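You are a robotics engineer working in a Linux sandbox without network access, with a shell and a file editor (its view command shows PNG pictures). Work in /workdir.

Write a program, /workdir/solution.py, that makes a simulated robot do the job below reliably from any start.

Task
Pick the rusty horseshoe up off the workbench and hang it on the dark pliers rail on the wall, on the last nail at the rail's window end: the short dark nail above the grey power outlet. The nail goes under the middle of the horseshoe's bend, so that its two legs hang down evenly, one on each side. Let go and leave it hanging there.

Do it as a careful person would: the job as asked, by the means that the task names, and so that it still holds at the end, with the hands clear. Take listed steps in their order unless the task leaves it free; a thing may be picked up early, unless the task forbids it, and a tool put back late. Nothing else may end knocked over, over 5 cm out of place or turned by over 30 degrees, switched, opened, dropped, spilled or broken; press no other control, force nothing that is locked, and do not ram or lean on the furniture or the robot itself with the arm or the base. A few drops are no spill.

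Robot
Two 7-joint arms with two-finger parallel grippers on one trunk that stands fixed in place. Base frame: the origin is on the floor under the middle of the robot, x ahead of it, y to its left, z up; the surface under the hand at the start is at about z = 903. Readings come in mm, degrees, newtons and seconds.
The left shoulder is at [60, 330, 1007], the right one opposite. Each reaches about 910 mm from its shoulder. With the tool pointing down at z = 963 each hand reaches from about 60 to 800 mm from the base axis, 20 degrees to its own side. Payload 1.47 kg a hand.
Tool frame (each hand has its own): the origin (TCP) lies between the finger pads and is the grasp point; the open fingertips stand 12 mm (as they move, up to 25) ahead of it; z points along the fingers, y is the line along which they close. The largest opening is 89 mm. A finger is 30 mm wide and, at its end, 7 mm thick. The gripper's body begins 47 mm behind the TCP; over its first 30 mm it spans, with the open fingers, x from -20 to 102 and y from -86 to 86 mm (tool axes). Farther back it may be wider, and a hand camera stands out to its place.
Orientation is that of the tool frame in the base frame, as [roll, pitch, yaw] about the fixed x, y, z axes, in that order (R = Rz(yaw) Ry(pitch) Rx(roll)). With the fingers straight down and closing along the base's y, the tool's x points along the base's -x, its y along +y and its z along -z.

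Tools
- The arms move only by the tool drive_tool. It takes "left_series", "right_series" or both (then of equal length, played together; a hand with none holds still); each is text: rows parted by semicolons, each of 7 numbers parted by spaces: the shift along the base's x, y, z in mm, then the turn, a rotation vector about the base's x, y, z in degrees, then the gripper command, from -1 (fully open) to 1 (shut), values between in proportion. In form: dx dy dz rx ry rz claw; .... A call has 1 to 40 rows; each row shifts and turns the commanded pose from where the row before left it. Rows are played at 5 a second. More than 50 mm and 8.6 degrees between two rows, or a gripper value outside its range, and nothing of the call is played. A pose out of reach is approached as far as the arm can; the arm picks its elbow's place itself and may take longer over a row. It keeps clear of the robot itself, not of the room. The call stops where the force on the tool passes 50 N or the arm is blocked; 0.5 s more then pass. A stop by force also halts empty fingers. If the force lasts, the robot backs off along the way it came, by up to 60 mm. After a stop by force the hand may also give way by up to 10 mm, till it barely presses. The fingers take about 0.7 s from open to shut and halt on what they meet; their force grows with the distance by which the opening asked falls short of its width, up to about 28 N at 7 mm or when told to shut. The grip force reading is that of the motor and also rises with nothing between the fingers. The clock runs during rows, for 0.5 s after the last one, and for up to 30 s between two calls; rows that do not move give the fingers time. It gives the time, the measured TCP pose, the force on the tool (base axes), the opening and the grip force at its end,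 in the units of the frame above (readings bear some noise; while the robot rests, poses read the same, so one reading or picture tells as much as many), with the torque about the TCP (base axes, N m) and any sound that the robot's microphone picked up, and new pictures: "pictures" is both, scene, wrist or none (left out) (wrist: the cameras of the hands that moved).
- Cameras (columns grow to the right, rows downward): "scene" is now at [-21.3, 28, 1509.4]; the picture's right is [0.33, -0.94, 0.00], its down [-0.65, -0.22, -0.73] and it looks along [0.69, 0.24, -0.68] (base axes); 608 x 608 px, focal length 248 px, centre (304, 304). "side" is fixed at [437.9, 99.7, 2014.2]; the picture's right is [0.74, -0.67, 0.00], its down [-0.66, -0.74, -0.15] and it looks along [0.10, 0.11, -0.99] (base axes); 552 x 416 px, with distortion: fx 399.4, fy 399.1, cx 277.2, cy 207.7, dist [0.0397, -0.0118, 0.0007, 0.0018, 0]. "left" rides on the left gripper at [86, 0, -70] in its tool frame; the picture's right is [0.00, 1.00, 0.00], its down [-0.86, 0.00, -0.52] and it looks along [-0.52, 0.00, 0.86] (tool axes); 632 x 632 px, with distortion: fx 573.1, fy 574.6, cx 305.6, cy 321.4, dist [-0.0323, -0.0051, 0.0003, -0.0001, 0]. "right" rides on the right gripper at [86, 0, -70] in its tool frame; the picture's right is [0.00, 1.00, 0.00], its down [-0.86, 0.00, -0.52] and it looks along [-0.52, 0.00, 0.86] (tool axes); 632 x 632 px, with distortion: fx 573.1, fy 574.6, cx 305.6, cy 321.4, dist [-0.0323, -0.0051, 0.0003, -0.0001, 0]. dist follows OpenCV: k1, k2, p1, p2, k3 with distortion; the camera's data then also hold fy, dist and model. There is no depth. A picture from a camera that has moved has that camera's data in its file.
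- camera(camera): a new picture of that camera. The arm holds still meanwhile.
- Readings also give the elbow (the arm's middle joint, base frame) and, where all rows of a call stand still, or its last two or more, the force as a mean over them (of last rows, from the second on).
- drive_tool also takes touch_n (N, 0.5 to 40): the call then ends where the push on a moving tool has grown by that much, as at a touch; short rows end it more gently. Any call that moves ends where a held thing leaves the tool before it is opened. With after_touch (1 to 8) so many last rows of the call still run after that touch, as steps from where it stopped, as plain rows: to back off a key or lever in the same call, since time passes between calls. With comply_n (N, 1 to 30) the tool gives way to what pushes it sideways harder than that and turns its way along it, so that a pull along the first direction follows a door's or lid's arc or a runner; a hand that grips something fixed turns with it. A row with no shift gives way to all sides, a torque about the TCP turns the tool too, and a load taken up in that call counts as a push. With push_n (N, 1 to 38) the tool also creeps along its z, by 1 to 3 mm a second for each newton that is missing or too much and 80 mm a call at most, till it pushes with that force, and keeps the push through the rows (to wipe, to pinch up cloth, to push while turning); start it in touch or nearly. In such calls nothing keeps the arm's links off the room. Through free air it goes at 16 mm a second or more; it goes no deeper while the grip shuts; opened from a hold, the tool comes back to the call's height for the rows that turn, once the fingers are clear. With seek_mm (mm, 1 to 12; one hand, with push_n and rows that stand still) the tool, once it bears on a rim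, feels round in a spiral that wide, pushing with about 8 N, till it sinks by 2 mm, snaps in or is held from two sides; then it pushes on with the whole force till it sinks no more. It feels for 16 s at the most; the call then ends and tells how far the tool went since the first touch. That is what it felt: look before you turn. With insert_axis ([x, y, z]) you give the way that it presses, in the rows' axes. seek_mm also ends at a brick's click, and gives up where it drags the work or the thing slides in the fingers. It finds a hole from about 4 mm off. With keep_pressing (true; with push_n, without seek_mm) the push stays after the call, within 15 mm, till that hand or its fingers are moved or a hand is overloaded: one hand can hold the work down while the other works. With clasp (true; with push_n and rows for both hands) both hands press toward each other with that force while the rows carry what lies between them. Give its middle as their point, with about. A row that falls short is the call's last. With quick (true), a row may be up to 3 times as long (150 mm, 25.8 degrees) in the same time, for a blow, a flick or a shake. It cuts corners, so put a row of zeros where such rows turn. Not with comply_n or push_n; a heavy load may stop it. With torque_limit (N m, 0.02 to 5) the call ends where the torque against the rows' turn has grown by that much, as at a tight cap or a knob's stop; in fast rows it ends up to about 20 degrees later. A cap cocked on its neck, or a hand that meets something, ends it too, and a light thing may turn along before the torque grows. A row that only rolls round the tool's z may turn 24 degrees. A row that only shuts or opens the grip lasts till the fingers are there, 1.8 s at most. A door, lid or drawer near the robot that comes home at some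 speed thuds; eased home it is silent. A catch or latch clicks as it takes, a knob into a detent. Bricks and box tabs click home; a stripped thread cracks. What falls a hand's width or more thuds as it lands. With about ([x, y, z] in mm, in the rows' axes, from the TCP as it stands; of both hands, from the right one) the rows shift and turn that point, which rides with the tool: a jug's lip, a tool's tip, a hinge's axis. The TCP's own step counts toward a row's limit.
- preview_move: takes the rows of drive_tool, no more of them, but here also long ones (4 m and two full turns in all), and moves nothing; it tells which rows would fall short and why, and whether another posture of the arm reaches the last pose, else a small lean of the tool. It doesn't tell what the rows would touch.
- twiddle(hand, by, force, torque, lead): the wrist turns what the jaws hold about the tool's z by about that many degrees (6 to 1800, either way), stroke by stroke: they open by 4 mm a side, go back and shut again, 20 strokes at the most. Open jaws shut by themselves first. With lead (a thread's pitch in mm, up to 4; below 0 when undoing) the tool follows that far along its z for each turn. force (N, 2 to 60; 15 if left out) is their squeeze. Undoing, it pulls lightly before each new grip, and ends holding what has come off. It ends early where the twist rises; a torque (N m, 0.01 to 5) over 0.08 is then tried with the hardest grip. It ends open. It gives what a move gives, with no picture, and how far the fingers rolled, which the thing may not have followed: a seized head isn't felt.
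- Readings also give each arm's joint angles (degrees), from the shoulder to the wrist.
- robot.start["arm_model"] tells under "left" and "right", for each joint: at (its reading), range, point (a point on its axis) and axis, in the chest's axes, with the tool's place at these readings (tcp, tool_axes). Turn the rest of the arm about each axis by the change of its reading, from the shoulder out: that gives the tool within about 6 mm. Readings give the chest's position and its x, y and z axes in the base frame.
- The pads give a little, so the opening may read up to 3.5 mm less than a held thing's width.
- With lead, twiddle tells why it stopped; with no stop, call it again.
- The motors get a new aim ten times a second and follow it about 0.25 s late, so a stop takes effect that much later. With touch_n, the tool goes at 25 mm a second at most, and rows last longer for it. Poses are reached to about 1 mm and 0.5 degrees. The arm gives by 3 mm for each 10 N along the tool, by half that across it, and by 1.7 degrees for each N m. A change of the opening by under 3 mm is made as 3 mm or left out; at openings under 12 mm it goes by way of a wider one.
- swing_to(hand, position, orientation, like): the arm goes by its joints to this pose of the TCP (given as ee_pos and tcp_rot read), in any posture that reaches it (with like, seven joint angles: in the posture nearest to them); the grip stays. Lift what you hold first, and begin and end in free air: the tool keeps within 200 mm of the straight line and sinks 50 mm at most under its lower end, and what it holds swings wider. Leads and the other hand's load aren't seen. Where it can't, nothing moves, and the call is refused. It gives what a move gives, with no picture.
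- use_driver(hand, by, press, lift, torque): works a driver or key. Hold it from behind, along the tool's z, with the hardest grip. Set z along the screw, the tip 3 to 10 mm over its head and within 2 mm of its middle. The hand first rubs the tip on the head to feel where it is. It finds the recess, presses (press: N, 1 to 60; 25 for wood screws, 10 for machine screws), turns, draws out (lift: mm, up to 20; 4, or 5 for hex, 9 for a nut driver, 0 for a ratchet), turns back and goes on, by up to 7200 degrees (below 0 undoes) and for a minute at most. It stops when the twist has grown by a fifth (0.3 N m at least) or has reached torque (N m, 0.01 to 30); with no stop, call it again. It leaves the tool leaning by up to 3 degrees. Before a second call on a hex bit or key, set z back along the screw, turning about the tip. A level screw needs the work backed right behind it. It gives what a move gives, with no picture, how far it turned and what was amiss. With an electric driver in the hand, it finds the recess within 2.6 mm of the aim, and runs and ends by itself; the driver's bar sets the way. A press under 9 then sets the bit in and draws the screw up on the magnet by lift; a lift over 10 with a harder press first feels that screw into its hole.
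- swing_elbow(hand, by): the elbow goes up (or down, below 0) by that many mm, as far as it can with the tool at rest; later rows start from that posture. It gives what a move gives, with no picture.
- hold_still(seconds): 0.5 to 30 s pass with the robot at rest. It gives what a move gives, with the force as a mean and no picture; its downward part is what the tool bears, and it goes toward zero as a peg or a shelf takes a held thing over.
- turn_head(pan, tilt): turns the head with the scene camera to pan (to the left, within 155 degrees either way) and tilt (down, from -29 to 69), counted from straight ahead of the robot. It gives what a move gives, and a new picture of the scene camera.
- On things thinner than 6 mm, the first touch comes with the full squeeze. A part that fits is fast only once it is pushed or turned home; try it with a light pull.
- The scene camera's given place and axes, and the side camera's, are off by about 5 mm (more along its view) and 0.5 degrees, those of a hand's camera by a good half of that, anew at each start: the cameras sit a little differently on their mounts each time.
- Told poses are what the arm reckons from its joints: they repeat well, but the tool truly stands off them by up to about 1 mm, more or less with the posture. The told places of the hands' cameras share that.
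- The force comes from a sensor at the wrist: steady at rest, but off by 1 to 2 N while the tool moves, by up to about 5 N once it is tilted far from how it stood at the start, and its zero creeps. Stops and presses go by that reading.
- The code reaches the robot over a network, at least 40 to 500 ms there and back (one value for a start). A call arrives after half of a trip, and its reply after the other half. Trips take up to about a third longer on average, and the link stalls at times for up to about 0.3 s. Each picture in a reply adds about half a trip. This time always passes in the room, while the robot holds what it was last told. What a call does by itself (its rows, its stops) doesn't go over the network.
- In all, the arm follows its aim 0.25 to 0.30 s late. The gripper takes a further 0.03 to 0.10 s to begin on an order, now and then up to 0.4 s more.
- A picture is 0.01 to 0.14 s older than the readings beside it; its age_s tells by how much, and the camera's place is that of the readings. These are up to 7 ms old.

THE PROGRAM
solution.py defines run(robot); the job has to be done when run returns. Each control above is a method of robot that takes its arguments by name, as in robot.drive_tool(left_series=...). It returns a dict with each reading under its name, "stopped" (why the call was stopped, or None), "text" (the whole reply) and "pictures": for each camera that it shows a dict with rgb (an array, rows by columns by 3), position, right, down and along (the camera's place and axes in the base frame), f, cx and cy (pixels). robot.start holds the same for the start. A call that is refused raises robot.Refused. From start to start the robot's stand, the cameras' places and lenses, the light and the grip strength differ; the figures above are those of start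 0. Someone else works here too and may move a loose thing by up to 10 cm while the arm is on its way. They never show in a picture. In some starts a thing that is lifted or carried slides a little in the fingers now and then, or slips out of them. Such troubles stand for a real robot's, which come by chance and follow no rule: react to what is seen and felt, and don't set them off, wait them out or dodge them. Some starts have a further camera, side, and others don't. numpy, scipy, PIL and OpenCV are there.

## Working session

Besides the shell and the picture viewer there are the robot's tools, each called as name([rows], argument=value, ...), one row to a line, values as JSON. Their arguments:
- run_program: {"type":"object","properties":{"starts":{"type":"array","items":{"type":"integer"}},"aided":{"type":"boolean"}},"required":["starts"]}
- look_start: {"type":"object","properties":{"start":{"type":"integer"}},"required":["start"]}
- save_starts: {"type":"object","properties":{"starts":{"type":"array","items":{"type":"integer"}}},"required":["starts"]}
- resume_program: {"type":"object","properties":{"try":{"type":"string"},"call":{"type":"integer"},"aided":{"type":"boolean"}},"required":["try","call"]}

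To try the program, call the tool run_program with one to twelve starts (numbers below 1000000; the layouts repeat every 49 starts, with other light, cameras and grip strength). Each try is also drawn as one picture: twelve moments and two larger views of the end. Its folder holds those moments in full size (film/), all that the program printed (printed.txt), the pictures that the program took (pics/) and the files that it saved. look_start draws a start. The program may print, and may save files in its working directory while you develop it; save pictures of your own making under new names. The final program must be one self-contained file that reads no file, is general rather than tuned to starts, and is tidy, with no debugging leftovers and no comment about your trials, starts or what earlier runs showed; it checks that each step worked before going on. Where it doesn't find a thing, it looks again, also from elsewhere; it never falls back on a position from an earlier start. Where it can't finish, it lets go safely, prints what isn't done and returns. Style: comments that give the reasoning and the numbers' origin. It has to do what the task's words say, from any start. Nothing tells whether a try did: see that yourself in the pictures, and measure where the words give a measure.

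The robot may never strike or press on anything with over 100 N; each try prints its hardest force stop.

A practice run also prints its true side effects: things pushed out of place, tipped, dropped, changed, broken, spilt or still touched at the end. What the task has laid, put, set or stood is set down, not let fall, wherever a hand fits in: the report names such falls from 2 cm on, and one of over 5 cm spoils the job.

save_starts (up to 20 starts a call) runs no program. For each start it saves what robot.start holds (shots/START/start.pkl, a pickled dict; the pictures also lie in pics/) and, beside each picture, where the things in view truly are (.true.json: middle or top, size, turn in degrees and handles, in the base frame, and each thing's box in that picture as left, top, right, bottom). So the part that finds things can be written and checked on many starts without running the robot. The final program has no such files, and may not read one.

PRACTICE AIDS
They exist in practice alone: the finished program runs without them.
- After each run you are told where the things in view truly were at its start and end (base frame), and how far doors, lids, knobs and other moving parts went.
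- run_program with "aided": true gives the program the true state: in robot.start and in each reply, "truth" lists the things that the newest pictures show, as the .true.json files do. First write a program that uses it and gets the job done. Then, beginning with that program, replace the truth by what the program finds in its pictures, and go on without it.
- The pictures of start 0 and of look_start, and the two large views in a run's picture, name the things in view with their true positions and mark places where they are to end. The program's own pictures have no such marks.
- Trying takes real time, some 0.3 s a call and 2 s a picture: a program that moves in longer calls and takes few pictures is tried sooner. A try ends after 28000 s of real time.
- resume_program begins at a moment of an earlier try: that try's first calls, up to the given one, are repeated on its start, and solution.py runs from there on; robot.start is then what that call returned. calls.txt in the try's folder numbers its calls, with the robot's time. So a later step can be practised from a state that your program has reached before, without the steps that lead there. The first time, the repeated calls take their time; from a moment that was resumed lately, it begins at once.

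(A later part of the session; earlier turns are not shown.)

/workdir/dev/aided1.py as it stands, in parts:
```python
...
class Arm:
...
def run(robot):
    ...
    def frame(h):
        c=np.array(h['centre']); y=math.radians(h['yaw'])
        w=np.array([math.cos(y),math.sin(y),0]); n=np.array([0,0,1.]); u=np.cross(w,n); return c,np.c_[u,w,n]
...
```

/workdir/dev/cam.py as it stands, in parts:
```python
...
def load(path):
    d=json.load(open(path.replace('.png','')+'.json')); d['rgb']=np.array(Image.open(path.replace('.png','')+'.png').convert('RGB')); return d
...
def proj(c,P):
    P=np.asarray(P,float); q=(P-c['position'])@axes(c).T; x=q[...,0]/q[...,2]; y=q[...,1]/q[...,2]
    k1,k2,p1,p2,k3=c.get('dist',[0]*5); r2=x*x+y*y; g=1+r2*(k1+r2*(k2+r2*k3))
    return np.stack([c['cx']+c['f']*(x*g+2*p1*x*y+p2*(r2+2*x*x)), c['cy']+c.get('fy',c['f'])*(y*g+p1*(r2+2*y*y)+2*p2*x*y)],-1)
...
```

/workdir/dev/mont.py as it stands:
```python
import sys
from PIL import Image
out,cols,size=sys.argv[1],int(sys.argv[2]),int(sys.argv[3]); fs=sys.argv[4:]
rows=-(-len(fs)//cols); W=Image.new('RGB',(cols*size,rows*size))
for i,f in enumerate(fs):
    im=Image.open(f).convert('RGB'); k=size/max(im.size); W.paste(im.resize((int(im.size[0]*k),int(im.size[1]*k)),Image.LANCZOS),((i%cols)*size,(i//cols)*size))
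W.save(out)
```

```bash
cd /workdir; for d in runs/011*; do echo -n $d; cat $d/out.txt; echo; done
```

```text
runs/011_start11
shut@0.0 [2, 53, 21] t0 o20.3 g26.3 | lift@1.4 [2, 50, 71] t0 o0.0 g20.9 | -> [366.0, 148.0, 907.0] 
shut@0.0 [3, 53, 21] t0 o19.9 g25.7 | moving@39.3 [3, 53, 25] t90 o19.9 g26.1 | done 45

runs/011_start12
shut@0.0 [2, 53, 21] t0 o20.0 g26.9 | moving@28.2 [2, 53, 18] t90 o20.0 g27.0 | done 44

runs/011_start2
shut@0.0 [2, 52, 21] t0 o19.9 g27.6 | moving@26.1 [-1, 52, 29] t86 o19.9 g27.9 | moving@33.6 [-6, 53, 28] t82 o19.9 g27.5 | moving@37.4 [-8, 53, 28] t80 o19.9 g27.8 | moving@39.4 [-112, 98, 94] t8 o0.0 g22.3 | -> [694.0, 201.0, 915.0] lies {'name': 'horseshoe', 'centre': [694.0, 201.0, 915.0], 'size': [131.0, 132.0, 8.0], 'yaw': 25.0, 'tilt': 8, 'foot_top_z': [899.0, 932.0]}

runs/011_start3
shut@0.0 [2, 54, 21] t0 o20.1 g27.6 | upright@5.0 [2, 51, 25] t87 o20.1 g28.2 | done 42

runs/011_start5
shut@0.0 [2, 52, 21] t0 o20.3 g23.0 | lift@1.4 [2, 53, 25] t4 o19.9 g23.0 | moving@30.7 [-2, 53, 26] t82 o19.9 g23.5 | moving@39.5 [-10, 52, 26] t78 o19.9 g23.0 | moving@41.0 [-13, 53, 27] t76 o19.9 g23.1 | done 43

runs/011_start7
shut@0.0 [2, 52, 21] t0 o20.0 g28.0 | moving@41.0 [3, 53, 15] t91 o20.0 g28.2 | done 44

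runs/011_start8
shut@0.0 [1, 54, 22] t0 o19.9 g22.0 | moving@33.6 [2, 54, 20] t91 o19.9 g21.7 | moving@44.4 [1, 54, 17] t91 o19.9 g22.0 | done 44
```

```bash
cd /workdir; cat > dev/data.py <<'E'
import json,glob,sys
sys.path.insert(0,'/workdir/dev')
from cam import load
def shots(run):
    L=json.load(open(f'/workdir/runs/{run}/log.json')); F=sorted(glob.glob(f'/workdir/runs/{run}/pics/*_left.png'))[1:]
    for e,f in zip(L,F): e['file']=f
    return L
E
python3 - <<'E'
import sys,subprocess; sys.path.insert(0,'/workdir/dev')
from data import *
fs=[]
for s in (1,5,9):
    L=shots(f'006_start{s}'); fs+=[L[i]['file'] for i in (0,3,4,6)]
subprocess.run(['python3','/workdir/dev/mont.py','/workdir/dev/m.png','4','400']+fs)
E
```

```text
(no output)
```

View /workdir/dev/m.png

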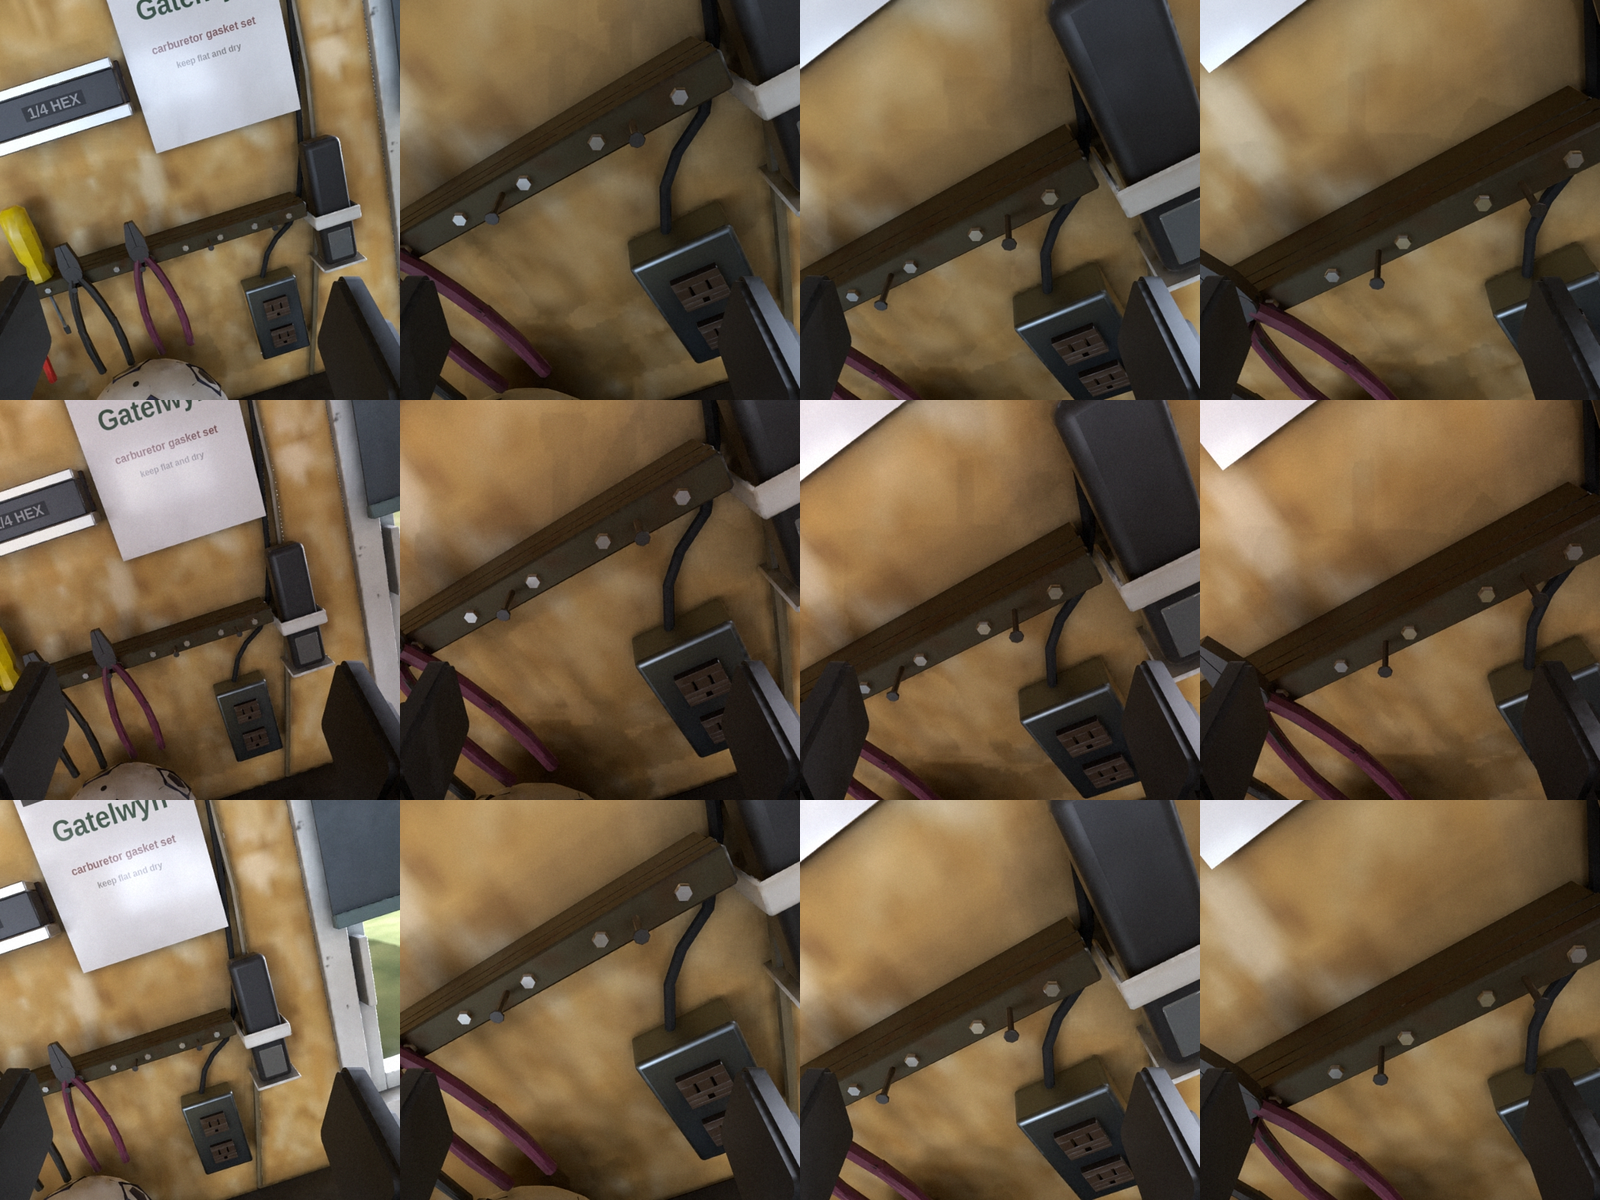

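```bash
cd /workdir; mkdir -p src; cat > src/p1_head.py <<'E'
"""Hang the rusty horseshoe on the last nail at the window end of the pliers rail.

The left hand does the job, guided by its own camera:
  1. It finds the rail by its row of bolts, the end with the outlet under it, and the last nail.
  2. It finds the shoe by its outline and pinches the band one piece away from the middle of the
     bend, which leaves that middle free for the nail and in the camera's view.
  3. In front of the nail it measures how the shoe now sits in the fingers, passes it over the
     nail's head, lowers it till the nail bears it, lets go and checks how it hangs.
A shoe that is moved, slips out or hangs askew is looked for and taken again.

Units are mm, degrees and newtons. A pose is a 4 x 4 matrix in the base frame, unless its name
says otherwise.
"""
import itertools
import math
from collections import namedtuple

import cv2
import numpy as np
from scipy import ndimage
from scipy.spatial.transform import Rotation

UP = np.array([0.0, 0.0, 1.0])
BENCH_Z = 903.0  # as given for the robot's stand; the fingertips find the true height by touch

# The gripper, in its tool frame, from the robot's description.
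FULL_OPENING = 88.8
CAMERA_AT = np.array([86.0, 0.0, -70.0])
CAMERA_AXES = np.array([[0.0, 1.0, 0.0], [-0.856, 0.0, -0.517], [-0.517, 0.0, 0.856]])
FINGERTIP = 25.5  # how far the tips stand ahead of the TCP when the fingers are nearly shut

# The shoe, measured in close-up pictures. Its own frame has x across, y toward the bend and z
# out of the face that the hand comes from. The band is eight straight pieces with chamfered edges.
HALF_BAND = np.array([[0.0, 55.0], [37.5, 39.0], [55.6, 7.8], [53.9, -32.0], [41.2, -59.5]])
BAND = np.c_[np.r_[HALF_BAND[:0:-1] * [-1, 1], HALF_BAND], np.zeros(9)]  # middle line, leg to leg
BAND_WIDTH, THICKNESS, CHAMFER = 20.0, 8.0, 2.0
SHOE_RADIUS = 70.0
SEAT = np.array([0.0, 42.0, 0.0])  # axis of a 4 mm shank that lies in the bend's inner corner

# The nail, measured likewise.
HEAD_RADIUS = 4.0


class Setback(Exception):
    """A step didn't work, but the job can go on after a new look."""


class GiveUp(Exception):
    """The job can't be finished."""


# ---------------------------------------------------------------------------------------------
# Geometry

def unit(vectors):
    vectors = np.asarray(vectors, float)
    return vectors / np.linalg.norm(vectors, axis=-1, keepdims=True)


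def pose(position=(0, 0, 0), axes=np.eye(3)):
    """A pose from its origin and a matrix with its axes as columns."""
    matrix = np.eye(4)
    matrix[:3, :3] = Rotation.from_matrix(axes).as_matrix()
    matrix[:3, 3] = position
    return matrix


def turned(rotation_vector):
    return pose(axes=Rotation.from_rotvec(rotation_vector, degrees=True).as_matrix())


def apply(frame, points):
    return np.asarray(points, float) @ frame[:3, :3].T + frame[:3, 3]


def inverse(frame):
    return np.linalg.inv(frame)


def step_between(start, end):
    """The shift and the rotation vector, in base axes, that lead from one pose to another."""
    turn = Rotation.from_matrix(end[:3, :3] @ start[:3, :3].T).as_rotvec(degrees=True)
    return np.r_[end[:3, 3] - start[:3, 3], turn]


def apart(first, second):
    """How far two poses are apart: (mm, degrees)."""
    step = step_between(first, second)
    return np.linalg.norm(step[:3]), np.linalg.norm(step[3:])


def aimed_camera(eye, target, picture_down):
    """The tool pose that puts the hand's camera at `eye`, looking at `target`."""
    along = unit(np.subtract(target, eye))
    right = unit(np.cross(picture_down, along))
    axes = np.c_[right, np.cross(along, right), along] @ CAMERA_AXES
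    return pose(eye, axes) @ pose(-CAMERA_AT)


def plane_grid(frame, xs, ys, z=0.0):
    """Points of a plane in `frame`, as a picture with a column for each x and a row for each y."""
    x, y = np.meshgrid(xs, ys)
    return apply(frame, np.dstack([x, y, np.full(x.shape, z)]))


# ---------------------------------------------------------------------------------------------
# Pictures

class View:
    """A picture with its camera. Colours are logarithms, so contrasts don't depend on the light."""

    def __init__(self, picture, opening=None):
        self.eye = np.array(picture["position"], float)
        self.axes = np.array([picture["right"], picture["down"], picture["along"]], float)
        self.focal = np.array([picture["f"], picture.get("fy", picture["f"])], float)
        self.centre = np.array([picture["cx"], picture["cy"]], float)
        self.distortion = np.array(picture.get("dist", [0] * 5), float)
        rgb = cv2.GaussianBlur(np.asarray(picture["rgb"], np.float32), (0, 0), 0.8)
        self.colour = np.log(rgb + 12.0)  # the offset keeps the grain of dark parts down
        if opening is not None:
            self._blank_fingers(opening)

    def _blank_fingers(self, opening):
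        """Mark a hand camera's own fingers as unknown, with a margin for the camera's mount."""
        tool = pose(self.eye, self.axes.T @ CAMERA_AXES) @ pose(-CAMERA_AT)
        tip = FINGERTIP - 13.0 * (opening / FULL_OPENING) ** 3  # the tips draw back as they open
        hidden = np.zeros(self.colour.shape[:2], np.uint8)
        for side, (thick, end) in itertools.product((-1, 1), ((11, tip + 2), (30, tip - 18))):
            across = side * (opening / 2 + np.array([-2, thick]))
            corners = list(itertools.product((-17, 17), across, (-35, end)))
            outline = cv2.convexHull(self.project(apply(tool, corners)).astype(np.int32))
            cv2.fillConvexPoly(hidden, outline, 1)
        self.colour[hidden > 0] = np.nan

    def project(self, points):
        local = (points - self.eye) @ self.axes.T
        # Points behind the camera or far off its axis must not fold back into the picture.
        x, y = np.moveaxis(local[..., :2] / np.maximum(local[..., 2:], 1e-3), -1, 0).clip(-1.6, 1.6)
        k1, k2, p1, p2, k3 = self.distortion
        r2 = x * x + y * y
        radial = 1 + r2 * (k1 + r2 * (k2 + r2 * k3))
        bent = np.stack([x * radial + 2 * p1 * x * y + p2 * (r2 + 2 * x * x),
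                         y * radial + 2 * p2 * x * y + p1 * (r2 + 2 * y * y)], -1)
        return bent * self.focal + self.centre

    def rays(self, pixels):
        ideal = ((np.asarray(pixels, float) - self.centre) / self.focal).reshape(-1, 1, 2)
        ideal = cv2.undistortPoints(ideal, np.eye(3), self.distortion).reshape(-1, 2)
        return unit(np.c_[ideal, np.ones(len(ideal))] @ self.axes)

    def sample(self, points):
        """Colours seen at a two-dimensional array of points; NaN where the picture doesn't tell."""
        pixels = self.project(points).astype(np.float32)
        return cv2.remap(self.colour, pixels, None, cv2.INTER_LINEAR, borderValue=(np.nan,) * 3)


def brightness(colour):
    return colour.mean(-1)


def warmth(colour):
    """Red against blue: high for wood, rust and the rail, near zero for anything grey."""
    return colour[..., 0] - colour[..., 2]


def peaks(score, threshold, spacing):
    """Indices of the local maxima over a threshold, the highest first."""
    found = np.argwhere((score == ndimage.maximum_filter(score, spacing)) & (score > threshold))
    return found[np.argsort(-score[tuple(found.T)])]


def ring(count):
    angles = np.arange(count) * 2 * np.pi / count
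    return np.c_[np.cos(angles), np.sin(angles)]


def shifted(image, columns, rows):
    """The picture whose each pixel shows what lies that far on from it."""
    shift = np.float32([[1, 0, -columns], [0, 1, -rows]])
    return cv2.warpAffine(image, shift, image.shape[1::-1], borderMode=cv2.BORDER_REPLICATE)

E
cat > src/p2_nail.py <<'E'

# ---------------------------------------------------------------------------------------------
# Seeing the rail and the nail. A wall frame has x to the right, y up and z out of the wall.

def bright_spots(view):
    """Pixels of small bright spots with dark all round, as the bolts on the rail are."""
    grey = brightness(view.colour)
    # From 300 to 500 mm away an 8 mm bolt spans 9 to 15 px; a ring of 9 px radius is on the rail.
    around = np.max([shifted(grey, *(9 * way)) for way in ring(12)], axis=0)
    contrast = np.nan_to_num(cv2.GaussianBlur(grey, (0, 0), 1.5) - around)
    labels, count = ndimage.label(contrast > 0.1)
    return np.reshape(ndimage.center_of_mass(contrast, labels, range(1, count + 1)), (-1, 2))[:, ::-1]


def find_bolts(views):
    """Bright spots that all the views see at one place in the room."""
    spots = [bright_spots(view) for view in views]
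    if not all(len(found) for found in spots):
        return np.empty((0, 3))
    rays = [view.rays(found) for view, found in zip(views, spots)]
    bolts = []
    for first, second in itertools.product(rays[0], rays[1]):
        (depth, _), miss = np.linalg.lstsq(np.c_[first, -second], views[1].eye - views[0].eye)[:2]
        point = views[0].eye + depth * first
        if 150 < depth < 900 and miss.sum() < 2.0 ** 2 and all(
                np.linalg.norm(found - view.project(point), axis=1).min() < 3
                for view, found in zip(views[2:], spots[2:])):
            bolts.append(point)
    return np.reshape(bolts, (-1, 3))


def rail_ends(bolts):
    """Wall frames at the two end bolts of the longest level row, each with its way off the rail."""
    row = []
    for first, second in itertools.combinations(bolts, 2):
        way = (second - first) * [1, 1, 0]
        if np.linalg.norm(way) > 60:
            on_line = bolts[np.linalg.norm(np.cross(bolts - first, unit(way)), axis=1) < 5]
            row = max(row, on_line, key=len)
    if len(row) < 4:
        return []
    middle = row.mean(0)
    right = unit(np.linalg.svd(row - middle)[2][0] * [1, 1, 0])
    right *= -np.sign(np.cross(right, UP) @ middle)  # the wall's z has to face the robot
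    along = (row - middle) @ right
    return [(pose(middle + right * (way * (way * along).max()), np.c_[right, UP, np.cross(right, UP)]), way)
            for way in (1, -1)]


def outlet_under(views, wall):
    """The x in `wall` of a dark grey box on the wood under its origin, or None."""
    xs, ys = np.arange(-130, 131, 2.0), np.arange(-240, -59, 2.0)
    for view in views:
        colour = view.sample(plane_grid(wall, xs, ys, -20.0))  # its front: a little behind the rail's
        known = ~np.isnan(colour[..., 0])
        if known.mean() < 0.5:
            continue
        grey = ((warmth(colour) < 0.6 * np.percentile(warmth(colour)[known], 70))
                & (brightness(colour) < np.percentile(brightness(colour)[known], 70) - 0.3))
        # A 50 x 70 mm window fits the outlet, but neither a cable nor a handle of the pliers.
        filled = cv2.blur(grey.astype(np.float32), (25, 35), borderType=cv2.BORDER_CONSTANT)
        if filled.max() > 0.8:
            return xs[np.nonzero(filled > filled.max() - 0.05)[1]].mean()
    return None


def head_contrast(views, wall, xs, ys, z):
    """For each view, how much each place of a plane looks like a dark grey disc of a nail's size."""
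    spacing = xs[1] - xs[0]
    scores = []
    for view in views:
        colour = view.sample(plane_grid(wall, xs, ys, z))
        tone = warmth(colour) + 0.5 * brightness(colour)  # the head is greyer and darker than wood
        tone = cv2.GaussianBlur(tone, (0, 0), 0.4 / spacing)
        rim = [shifted(tone, *(way * (HEAD_RADIUS + 0.7))) - shifted(tone, *(way * (HEAD_RADIUS - 0.7)))
               for way in ring(16) / spacing]
        scores.append(np.nan_to_num(np.tanh(np.array(rim) / 0.6)).mean(0))
    return np.array(scores)


def find_nail_heads(views, wall):
    """Nail heads in front of the rail near the origin of `wall`, as points in that frame."""
    def best_places(xs, ys, zs, spacing):
        score = np.array([head_contrast(views, wall, xs, ys, z) for z in zs])
        score = (score.mean(1) + score.min(1)) / 2  # only at its true depth do all views agree
        return [np.array([xs[i], ys[j], zs[k]]) for k, j, i in peaks(score, 0.2, spacing)]

    rough = best_places(np.arange(-90, 90, 0.5), np.arange(-14, 14, 0.5), np.arange(10, 40, 1.0), 41)
    fine = np.arange(-7, 7, 0.2)
    return [head for x, y, z in rough
            for head in best_places(x + fine, y + fine, z + np.arange(-1.5, 1.6, 0.25), 99)[:1]]

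E
cat > dev/tn.py <<'E'
import sys,time; sys.path.insert(0,'/workdir/dev')
from data import *
exec(open('/workdir/src/p1_head.py').read()+open('/workdir/src/p2_nail.py').read())
np.set_printoptions(precision=1,suppress=True,linewidth=200)
for s in range(1,13):
    L=shots(f'006_start{s}'); V=[View(load(e['file']),e['open']) for e in L[:7]]
    ny=[t for t in L[3]['truth'] if 'nail' in t['name']][0]['top'][1]
    t=time.time(); b=find_bolts(V[:3]); ends=rail_ends(b); o=[outlet_under(V[:3],w) for w,_ in ends]
    w=ends[0][0]; t1=time.time()
    H=find_nail_heads(V[3:6],w)
    sc=[head_contrast(V[3:6],w,h[0]+np.arange(-7,7.1,.2),h[1]+np.arange(-7,7.1,.2),h[2])[:,35,35].round(2).tolist() for h in H]
    print(s,[len(bright_spots(v)) for v in V[:3]],len(b),w[:3,3]-[0,ny,0],round(np.degrees(w[1,2]),2),[x and round(x) for x in o],[(apply(w,h)-[0,ny,0]).round(1).tolist() for h in H],[round(h[2],1).item() for h in H],np.round(sc,2).ravel().round(2).tolist()[:6],round(t1-t,2),round(time.time()-t1,2))
E
python3 dev/tn.py
```

```text
1 [36, 52, 61] 31 [ 893.8  -20.6 1214.4] -0.85 [-40, 95] [[871.7, 4.5, 1214.4]] [21.8] [0.49, 0.59, 0.48] 0.14 0.57
2 [52, 53, 58] 34 [ 917.   -16.8 1108.3] 5.12 [-35, 5] [] [] [] 0.14 0.52
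3 [48, 57, 55] 43 [ 898.6  -89.8 1113.9] 5.95 [-100, 7] [] [] [] 0.15 0.52
4 [37, 48, 67] 35 [ 917.4  -23.  1109.6] 0.87 [-32, 37] [] [] [] 0.13 0.53
5 [48, 52, 61] 36 [ 908.3  -64.7 1113.6] 5.44 [-80, 22] [] [] [] 0.14 0.52
6 [29, 52, 62] 26 [ 899.8 -108.1 1266. ] -55.6 [86, 84] [] [] [] 0.12 0.5
7 [28, 44, 60] 23 [ 918.9  -23.8 1113.9] -13.37 [-26, 36] [] [] [] 0.11 0.54
8 [45, 50, 53] 42 [ 922.2  -18.2 1109.5] -4.35 [-29, 35] [] [] [] 0.14 0.53
9 [47, 62, 43] 34 [ 898.   -70.1 1116.5] 7.47 [-90, 26] [] [] [] 0.14 0.55
10 [34, 42, 62] 21 [ 924.   -19.6 1109.3] -0.64 [-33, 34] [] [] [] 0.11 0.53
11 [50, 55, 61] 32 [ 894.6  -79.4 1119.3] 7.66 [-96, 25] [] [] [] 0.14 0.51
12 [41, 63, 51] 26 [ 910.3  -18.7 1115.7] 4.91 [-40, 17] [] [] [] 0.14 0.54
```

```bash
cd /workdir; python3 - <<'E'
s=open('src/p2_nail.py').read()
a=s.index('def bright_spots'); b=s.index('def find_bolts')
s=s[:a]+'''def bright_spots(view):
    """Pixels of small bright spots with dark all round, as the bolts on the rail are."""
    grey = brightness(view.colour)
    # From 300 to 500 mm away an 8 mm bolt spans 9 to 15 px; a ring of 9 px radius is on the rail.
    circle = cv2.circle(np.zeros((19, 19), np.uint8), (9, 9), 9, 1)
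    around = cv2.dilate(np.nan_to_num(grey, nan=9.0), circle)
    contrast = np.nan_to_num(cv2.GaussianBlur(grey, (0, 0), 1.5) - around).clip(0)
    contrast[around > np.nanmedian(grey)] = 0
    return np.reshape([np.add(ndimage.center_of_mass(contrast[row - 6:row + 7, column - 6:column + 7]),
                              [row - 6, column - 6])[::-1]
                       for row, column in peaks(contrast[9:-9, 9:-9], 0.15, 19) + 9], (-1, 2))


'''+s[b:]
open('src/p2_nail.py','w').write(s)
E
python3 dev/tn.py
```

```text
1 [6, 4, 7] 4 [ 893.8  -20.6 1214.3] -0.97 [-40, 95] [[871.6, 4.5, 1214.4]] [21.8] [0.49, 0.59, 0.48] 0.05 0.55
2 [5, 4, 6] 4 [ 897.1  -23.8 1213. ] -0.67 [-41, 95] [[872.3, 0.4, 1214.0]] [24.5] [0.47, 0.58, 0.47] 0.04 0.56Traceback (most recent call last):
  File "/workdir/dev/tn.py", line 9, in <module>
    w=ends[0][0]; t1=time.time()
      ~~~~^^^
IndexError: list index out of range
```

```bash
cd /workdir; cat > src/p3_shoe.py <<'E'

# ---------------------------------------------------------------------------------------------
# Seeing the shoe

PIECE_MIDDLES = (BAND[1:] + BAND[:-1]) / 2
PIECE_WAYS = unit(np.diff(BAND, axis=0))
# Short stretches of the band's two sides, three to a piece: middle, direction, way out of the band.
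EDGE_AT, EDGE_ALONG, EDGE_OUT = map(np.array, zip(*[
    (middle + offset * way, way, side * np.cross(way, UP))
    for middle, way in zip(PIECE_MIDDLES, PIECE_WAYS) for offset in (-10, 0, 10) for side in (1, -1)]))
# Corners of one side's cross-section as (out, up), from the front face round to the back face.
SECTION = np.array([[BAND_WIDTH / 2 - CHAMFER, THICKNESS / 2], [BAND_WIDTH / 2, THICKNESS / 2 - CHAMFER],
                    [BAND_WIDTH / 2, CHAMFER - THICKNESS / 2], [BAND_WIDTH / 2 - CHAMFER, -THICKNESS / 2]])
ACROSS = np.arange(-9, 9.01, 0.25)  # offsets at which the picture is searched for each edge

Fit = namedtuple("Fit", "pose support")  # support: the share of the visible outline that is there


def edge_evidence(view, shoe):
    """Look across each visible stretch of the shoe's outline.

    Returns the stretches' places, the directions looked along, and for each offset in ACROSS how
    well the picture's edges match the outline and the chamfers' lines inside it.
    """
    at, along, out = apply(shoe, EDGE_AT), EDGE_ALONG @ shoe[:3, :3].T, EDGE_OUT @ shoe[:3, :3].T
    across = unit(np.cross(along, at - view.eye))
    across *= np.sign((across * out).sum(1, keepdims=True))
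    corners = SECTION[:, :1] * out[:, None] + SECTION[:, 1:] * shoe[:3, 2]
    reach = (corners * across[:, None]).sum(2)
    outermost = reach.argmax(1)
    stretches = np.arange(len(at))
    at = at + corners[stretches, outermost]

    lines = at[:, None] + ACROSS[:, None] * across[:, None]
    colour = np.mean([view.sample(lines + offset * along[:, None]) for offset in (-4, -2, 0, 2, 4)], axis=0)
    seen = ~np.isnan(colour[:, np.abs(ACROSS) <= 2.5]).any((1, 2))
    # An edge is the change of colour over about three pixels, and over 1 mm at least.
    span = max(2, round(1.5 * np.linalg.norm(shoe[:3, 3] - view.eye) / view.focal[0] / 0.25))
    change = np.zeros(colour.shape[:2])
    change[:, span:-span] = np.linalg.norm(colour[:, 2 * span:] - colour[:, :-2 * span], axis=2)
    edges = np.nan_to_num(change / (change + 0.4))  # a glint counts little more than a plain edge
    evidence = edges.copy()
    for corner in range(3):
        inward = np.round((reach[stretches, outermost] - reach[:, corner]) / 0.25).astype(int)
        inner = np.take_along_axis(edges, (np.arange(len(ACROSS)) - inward[:, None]).clip(0, len(ACROSS) - 1), 1)
        evidence += 0.5 * inner * (corner < outermost)[:, None]
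    return at[seen], across[seen], evidence[seen], edges[seen]


def fit_shoe(views, guess, shift=8.0, tilt=5.0, turn=8.0):
    """Pull a guessed pose of the shoe onto its edges in the views.

    shift, tilt and turn say how far off the guess may be; they matter only where the views leave
    the pose open.
    """
    shoe = guess.copy()
    spread = np.r_[[shift] * 3, np.radians([tilt, tilt, turn])]
    to_own_axes = np.kron(np.eye(2), guess[:3, :3].T)
    stiffness = to_own_axes.T @ np.diag(spread ** -2.0) @ to_own_axes
    for window in (5.0, 4.0, 3.0, 2.0, 1.5, 1.0, 1.0):
        at, across, evidence, edges = map(np.concatenate, zip(*[edge_evidence(view, shoe) for view in views]))
        if len(at) < 8:
            return Fit(guess, 0.0)
        pull = evidence ** 3 * np.exp(-0.5 * (ACROSS / window) ** 2) + 1e-9
        near_best = pull * (np.abs(ACROSS - ACROSS[pull.argmax(1)][:, None]) <= 0.75)
        offsets = near_best @ ACROSS / near_best.sum(1)
        trust = edges.max(1) * near_best.sum(1) / pull.sum(1)
        lever = np.c_[across, np.cross(at - shoe[:3, 3], across)]
        moved = step_between(guess, shoe) * np.r_[1, 1, 1, np.radians([1, 1, 1])]
        step = np.zeros(6)
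        for _ in range(4):  # least squares that give less and less weight to stray edges
            weight = trust / (1 + ((offsets - lever @ step) / (0.5 * window)) ** 2) / (0.4 * window) ** 2
            step = np.linalg.solve(lever.T * weight @ lever + stiffness,
                                   lever.T * weight @ offsets - stiffness @ moved)
        shoe = pose(shoe[:3, 3] + step[:3], Rotation.from_rotvec(step[3:]).as_matrix() @ shoe[:3, :3])
    on_outline = edges[:, np.abs(ACROSS) <= 0.75].max(1)
    return Fit(shoe, np.mean(on_outline > np.maximum(0.2, 1.3 * np.median(edges, axis=1))))


def shoe_guesses(view, count=6):
    """The places where the view looks most like a shoe lying on the bench, the best first."""
    spacing, directions = 2.0, 36
    foot = view.eye + view.axes[2] * (BENCH_Z - view.eye[2]) / min(view.axes[2, 2], -0.5)
    top = pose([foot[0], foot[1], BENCH_Z + THICKNESS])
    offsets = np.arange(-340, 340, spacing / 2)
    colour = cv2.resize(view.sample(plane_grid(top, offsets, offsets)), None, fx=0.5, fy=0.5,
                        interpolation=cv2.INTER_AREA)
    slope_x, slope_y = (np.nan_to_num(cv2.Sobel(colour, -1, *order) / 4) for order in ((1, 0), (0, 1)))
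    brown = np.nan_to_num((warmth(colour) > 0.1) & (warmth(colour) < 0.9)).astype(np.float32)

    bars = []  # for each direction, how much each place looks like the middle of a piece of the band
    for c, s in ring(2 * directions)[:directions]:
        across = np.linalg.norm(c * slope_y - s * slope_x, axis=2)
        edge = (across - 1.5 * np.linalg.norm(c * slope_x + s * slope_y, axis=2)).clip(0)
        edge = cv2.dilate(edge / (edge + 0.2), np.ones((3, 3), np.uint8))
        half = np.array([-s, c]) * BAND_WIDTH / 2 / spacing
        bar = np.sqrt(shifted(edge, *half) * shifted(edge, *-half)) * (0.5 + 0.5 * brown)
        bars.append(np.mean([shifted(bar, c * k / spacing, s * k / spacing) for k in (-12, -6, 0, 6, 12)], axis=0))

    turns = [turned(UP * 180 * k / directions) for k in range(2 * directions)]
    score = np.zeros((len(turns),) + brown.shape, np.float32)
    for layer, turn in zip(score, turns):
        for middle, way in zip(apply(turn, PIECE_MIDDLES), apply(turn, PIECE_WAYS)):
            direction = round(math.atan2(way[1], way[0]) / math.pi * directions) % directions
            layer += shifted(bars[direction], *middle[:2] / spacing) / len(PIECE_WAYS)
    places = offsets[::2] + spacing / 4
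    return [top @ pose([places[i], places[j], -THICKNESS / 2]) @ turns[k]
            for k, j, i in peaks(score, 0.15, (5, 9, 9))[:count]]

E
cat > dev/ts.py <<'E'
import sys,time; sys.path.insert(0,'/workdir/dev')
from data import *
exec(open('/workdir/src/p1_head.py').read()+open('/workdir/src/p3_shoe.py').read())
np.set_printoptions(precision=1,suppress=True,linewidth=200)
def rel(A,B):
    s=step_between(A,B); return np.r_[s[:3],s[3:]].round(1)
def tpose(h):
    y=math.radians(h['yaw']); w=np.array([math.cos(y),math.sin(y),0]); return pose(h['centre'],np.c_[np.cross(w,UP),w,UP])
if __name__=='__main__':
  for s in range(1,13):
    L={e['tag']:e for e in shots(f'006_start{s}')}; V={k:View(load(L[k]['file']),L[k]['open']) for k in ('high','mid','low','down')}
    T=tpose(L['high']['h']); t=time.time()
    G=shoe_guesses(V['high']); t1=time.time(); F=[fit_shoe([V['high']],g) for g in G]; t2=time.time()
    b=max(F,key=lambda f:f.support); f2=fit_shoe([V['high'],V['mid']],b.pose); f3=fit_shoe([V['high'],V['mid'],V['low']],b.pose);f4=fit_shoe([V['low']],f2.pose)
    print(s,[round(float(f.support),2) for f in F],rel(T,b.pose),rel(T,f2.pose),round(f2.support,2),rel(T,f3.pose),rel(T,f4.pose),round(f4.support,2),round(t1-t,2),round(t2-t1,2))
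E
python3 dev/ts.py
```

```text
1 [1.0, 0.83, 0.83, 0.88, 0.77, 0.79] [ 4.1 -0.6  2.6  0.5 -0.6  0.1] [ 3.9 -0.5  1.7  0.9 -0.6  0.2] 1.0 [ 3.8 -0.5  1.4  1.  -0.3 -0.1] [ 3.5 -0.6  1.   0.5 -0.6  0.1] 1.0 0.76 0.07
2 [1.0, 0.85, 0.85, 0.85, 0.73, 0.73] [ 0.9  0.1  1.5  0.4 -0.9 -0.1] [ 0.9  0.1  0.9  0.4 -0.4 -0.1] 1.0 [ 0.9  0.1  0.6  0.6 -0.2 -0.3] [ 0.7 -0.   1.1  0.7  0.1  0. ] 1.0 0.72 0.07
3 [0.98, 0.79, 0.79, 0.69, 0.65, 0.65] [-0.2  0.9  6.6  1.2 -0.3 -0. ] [-0.4  0.6  5.6  1.3 -0.4  0. ] 0.98 [-0.4  0.6  5.2  1.9 -0.3  0. ] [-0.7 -0.3  6.2  0.9 -0.3 -0.1] 1.0 0.76 0.07
4 [1.0, 0.85, 0.85, 0.9, 0.77, 0.62] [-0.1  0.1  0.4  0.2 -1.   0.6] [-0.2  0.4 -0.7  0.8 -0.4  0.4] 1.0 [-0.2  0.4 -1.   1.  -0.2  0.3] [-0.4  0.1 -0.6  0.7 -0.1  0.6] 1.0 0.73 0.07
5 [1.0, 0.85, 0.85, 0.94, 0.81, 0.83] [ 1.2  0.5 -4.7  0.  -1.7  0.4] [ 1.1  1.  -6.6  0.9 -0.5  0.4] 1.0 [ 1.2  0.9 -6.6  1.  -0.3  0.5] [ 1.2  0.7 -6.2  0.6 -0.1  0.5] 1.0 0.7 0.07
6 [1.0, 0.83, 0.88, 0.69, 0.73, 0.67] [ 0.7 -1.4  1.3  1.1 -0.3  0.5] [ 0.8 -1.3  1.4  0.2 -0.2  0.4] 1.0 [ 0.8 -1.2  1.4  0.2 -0.1  0.4] [ 0.9 -1.   1.1  0.6 -0.   0.4] 1.0 0.69 0.07
7 [1.0, 0.81, 0.79, 0.75, 0.56, 0.6] [-1.8 -0.3  2.9  0.8 -1.1  0.4] [-2.1 -0.4  1.1  1.2 -0.6  0.3] 1.0 [-2.2 -0.4  1.5  0.2 -0.6  0.1] [-2.4 -0.3  1.8  0.7 -0.2  0.3] 1.0 0.67 0.07
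8 [1.0, 0.79, 0.79, 0.69, 0.65, 0.64] [ 0.1 -3.9  5.8  0.4 -0.7  0.1] [ 0.  -3.5  5.8 -0.  -0.3  0.2] 1.0 [ 0.1 -3.5  6.1 -0.4 -0.3  0.5] [ 0.7 -2.9  5.8  0.2  0.1  0.6] 1.0 0.65 0.07
9 [1.0, 0.83, 0.81, 0.79, 0.73, 0.64] [ 1.4 -3.4  1.5  0.4 -0.4  0.1] [ 1.3 -3.2  0.7  0.5 -0.2  0.2] 1.0 [ 1.2 -3.1  0.6  0.3 -0.2  0. ] [ 1.  -3.   0.7  0.6  0.1  0.5] 1.0 0.72 0.07
10 [1.0, 0.83, 0.83, 0.94, 0.79, 0.65] [ 1.   1.  -4.8  0.4 -0.2  0.4] [ 1.3  1.  -4.1 -0.8  0.3 -0.1] 1.0 [ 1.8  0.8 -3.6 -0.2  1.4  0.1] [ 2.9  1.4 -5.2  0.2  0.7  0.4] 1.0 0.72 0.07
11 [1.0, 0.81, 0.81, 0.83, 0.77, 0.73] [ 0.1 -2.3  0.1  0.9 -0.7 -0.1] [ 0.2 -2.2 -0.3  0.4 -0.3  0.1] 1.0 [ 0.3 -2.2  0.  -0.1 -0.3  0.1] [ 0.5 -1.7 -0.4  0.5 -0.1  0.1] 1.0 0.7 0.07
12 [1.0, 0.83, 0.83, 0.71, 0.64, 0.67] [ 0.4 -6.5  5.   0.4 -0.4  0.2] [ 0.5 -6.2  4.4  0.2  0.   0.1] 1.0 [ 0.7 -6.2  4.4  0.3  0.1  0.5] [ 1.  -6.   3.9  0.5  0.1  0.5] 1.0 0.71 0.07
```

```bash
cd /workdir; cat > dev/tf.py <<'E'
exec(open('/workdir/dev/ts.py').read().split("if __name__")[0])
from PIL import Image
def mount(s):
    L={e['tag']:e for e in shots(f'006_start{s}')}; V={k:View(load(L[k]['file']),L[k]['open']) for k in ('mid','low','down')}
    T=tpose(L['high']['h']); f=fit_shoe([V['low'],V['down']],fit_shoe([V['mid']],T).pose)
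    return -(f.pose[:3,3]-T[:3,3])@np.array(L['low']['R'])
if __name__=='__main__':
  out=[]
  for s in (2,12):
    e=mount(s); print(e); L=shots(f'006_start{s}'); c=load(L[3]['file']); v=View(c); o=L[3]['open']
    tool=pose(v.eye,v.axes.T@CAMERA_AXES)@pose(-CAMERA_AT); v.eye=v.eye+tool[:3,:3]@e
    im=cv2.resize((255*(c['rgb']/255.)**0.55).astype(np.uint8),None,fx=2.5,fy=2.5,interpolation=cv2.INTER_CUBIC)
    for side in (-1,1):
        for p in itertools.product((-15,15),(side*o/2,side*(o/2+7)),(12,2,-8)):
            q=(v.project(apply(tool,p))+.5)*2.5-.5; cv2.circle(im,tuple(q.round().astype(int).tolist()),2,(255,0,0) if abs(p[1])<o/2+1 else (0,255,255),-1)
    out.append(np.hstack([im[1020:,:380],im[1020:,-380:]]))
  Image.fromarray(np.hstack(out)).save('/workdir/dev/z.png')
E
python3 dev/tf.py
```

```text
[0.3 0.6 1.4]
[-4.5  3.9  3.7]
```

View /workdir/dev/z.png

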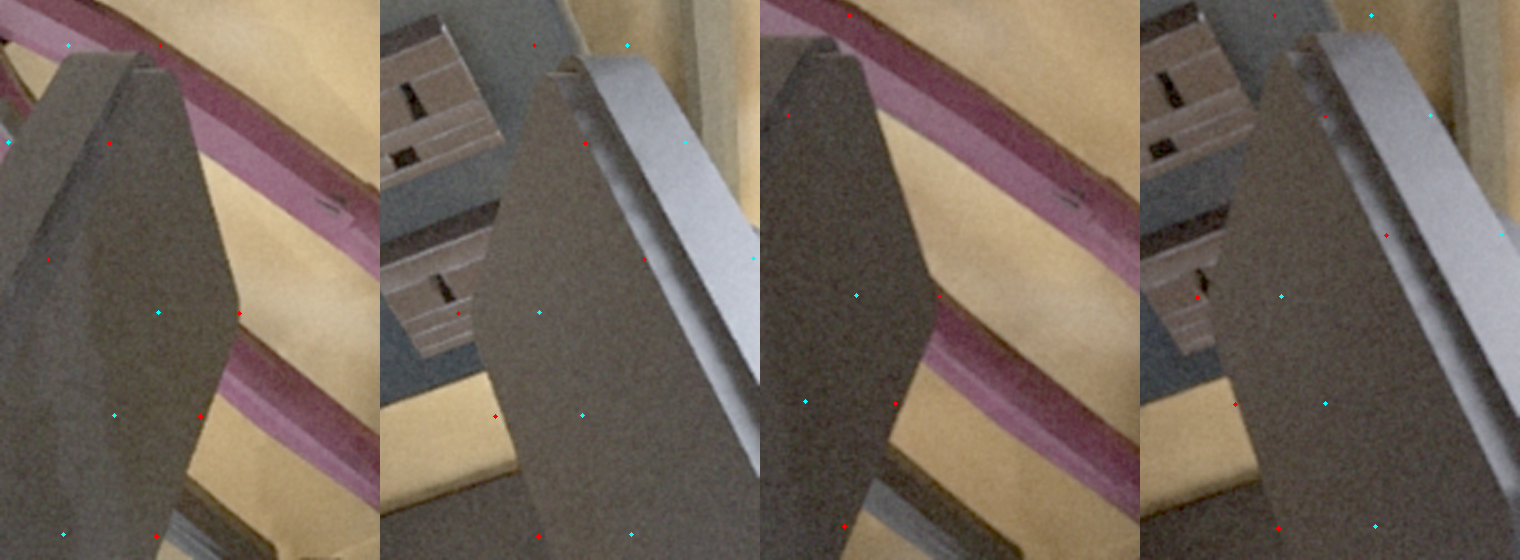

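```bash
cd /workdir; python3 - <<'E'
s=open('src/p1_head.py').read()
a=s.index('class View:'); b=s.index('    def project(')
s=s[:a]+'''class View:
    """A picture with its camera. Colours are logarithms, so contrasts don't depend on the light."""

    def __init__(self, picture):
        self.eye = np.array(picture["position"], float)
        self.axes = np.array([picture["right"], picture["down"], picture["along"]], float)
        self.focal = np.array([picture["f"], picture.get("fy", picture["f"])], float)
        self.centre = np.array([picture["cx"], picture["cy"]], float)
        self.distortion = np.array(picture.get("dist", [0] * 5), float)
        rgb = cv2.GaussianBlur(np.asarray(picture["rgb"], np.float32), (0, 0), 0.8)
        self.colour = np.log(rgb + 12.0)  # the offset keeps the grain of dark parts down

'''+s[b:]
a=s.index('def brightness(')
s=s[:a]+'''class HandView(View):
    """A picture of a hand's camera, put right by the error of its mount (tool axes)."""

    def __init__(self, picture, opening, mount_error):
        super().__init__(picture)
        self.opening = opening
        self.tool = pose(self.eye, self.axes.T @ CAMERA_AXES) @ pose(-CAMERA_AT)
        self.eye += self.tool[:3, :3] @ mount_error

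    def without_fingers(self):
        """Mark the pixels that the hand's own fingers cover as unknown."""
        tip = fingertip(self.opening)
        hidden = np.zeros(self.colour.shape[:2], np.uint8)
        # Each finger is a thin end on a thick knuckle; 1 mm is added all round.
        for side, (thick, end) in itertools.product((-1, 1), ((9, tip + 1), (30, tip - 22))):
            across = side * (self.opening / 2 + np.array([-1, thick]))
            corners = apply(self.tool, list(itertools.product((-16, 16), across, (-35, end))))
            cv2.fillConvexPoly(hidden, cv2.convexHull(self.project(corners).astype(np.int32)), 1)
        self.colour[hidden > 0] = np.nan
        return self


def fingertip(opening):
    """How far the tips stand ahead of the TCP: the fingers swing on links, so they draw back as they open."""
    return FINGERTIP - (FINGERTIP - 12.0) * (opening / FULL_OPENING) ** 3


def mount_correction(views):
    """How far the camera stands off the place that `views` give it, or None if they don't tell.

    Each wide open pad shows two inner edges, along its end and along its far side. They stay put
    while the background changes from view to view, and their places on the tool are known.
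    """
    offsets = np.arange(-14, 14, 0.1)
    ways, found = [], []
    for side, (start, end) in itertools.product((-1, 1), PAD_EDGES):
        edge = np.linspace(start, end, 12) + [0, side * FULL_OPENING / 2, 0]
        across = unit(np.cross(edge[-1] - edge[0], edge[0] - CAMERA_AT))
        strength = 0
        for view in views:
            colour = view.sample(apply(view.tool, edge[:, None] + offsets[:, None] * across))
            change = np.linalg.norm(ndimage.gaussian_filter1d(colour, 3, axis=1, order=1), axis=2)
            strength += np.nan_to_num(change / (change + 0.03)).mean(0)
        ways.append(-across)
        found.append(offsets[strength.argmax()])
    correction, miss = np.linalg.lstsq(np.array(ways), np.array(found), rcond=None)[:2]
    return correction if miss.sum() < 1.0 else None  # four edges for three unknowns: they must agree


'''+s[a:]
s=s.replace('''FINGERTIP = 25.5 ''','''# The two edges of an open pad that its camera sees best, as their ends on the pad's face.
PAD_EDGES = np.array([[[-11.0, 0, 11.0], [10.0, 0, 11.0]], [[-15.0, 0, 7.0], [-15.0, 0, -10.0]]])
FINGERTIP = 25.5 ''')
open('src/p1_head.py','w').write(s)
E
cat > dev/common.py <<'E'
import sys,time,glob; sys.path.insert(0,'/workdir/dev')
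from data import *
from PIL import Image
exec(''.join(open(f).read() for f in sorted(glob.glob('/workdir/src/p*.py'))))
np.set_printoptions(precision=1,suppress=True,linewidth=200)
def rel(A,B): return step_between(A,B).round(1)
def tpose(h):
    y=math.radians(h['yaw']); w=np.array([math.cos(y),math.sin(y),0]); return pose(h['centre'],np.c_[np.cross(w,UP),w,UP])
def hv(e,m=np.zeros(3)): return HandView(load(e['file']),e['open'],m)
def draw(v,rgb,shoe,col=(0,255,0)):
    im=np.ascontiguousarray((255*(rgb/255.)**0.7).astype(np.uint8))
    for p in v.project(edge_evidence(v,shoe)[0]): cv2.circle(im,tuple(p.round().astype(int).tolist()),2,col,-1)
    im[np.isnan(v.colour[...,0])]//=2
    return im
E
cat > dev/tf.py <<'E'
exec(open('/workdir/dev/common.py').read())
D=[]
for s in range(1,13):
    A=shots(f'006_start{s}'); L={e['tag']:e for e in A}
    m=np.zeros(3); ms=[]
    for k in range(2):
        c=mount_correction([hv(e,m) for e in A[:6]]); ms.append(c); m=m+c
    V={k:hv(L[k],m).without_fingers() for k in ('high','mid','low','down')}
    T=tpose(L['high']['h']); f=fit_shoe([V['low'],V['down']],fit_shoe([V['mid']],T).pose)
    d=-(f.pose[:3,3]-T[:3,3])@np.array(L['low']['R'])
    ny=[t for t in A[3]['truth'] if 'nail' in t['name']][0]['top'][1]
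    w=pose([894,ny+10,1215],np.array([[0,-1,0],[0,0,1],[-1,0,0.]]).T)
    H=find_nail_heads([hv(e,m).without_fingers() for e in A[3:6]],w); n=apply(w,max(H,key=lambda h:h[0]))-[872.5,ny,1215]
    dn=-n@np.array(A[3]['R'])
    print(s,ms,'shoe resid(tool)',d,'nail',n,'resid(tool)',dn); D.append(np.r_[d,dn])
print(np.mean(D,0),np.std(D,0))
E
python3 dev/tf.py
```

```text
Traceback (most recent call last):
  File "/workdir/dev/tf.py", line 7, in <module>
    c=mount_correction([hv(e,m) for e in A[:6]]); ms.append(c); m=m+c
                                                                  ~^~
TypeError: unsupported operand type(s) for +: 'float' and 'NoneType'
```

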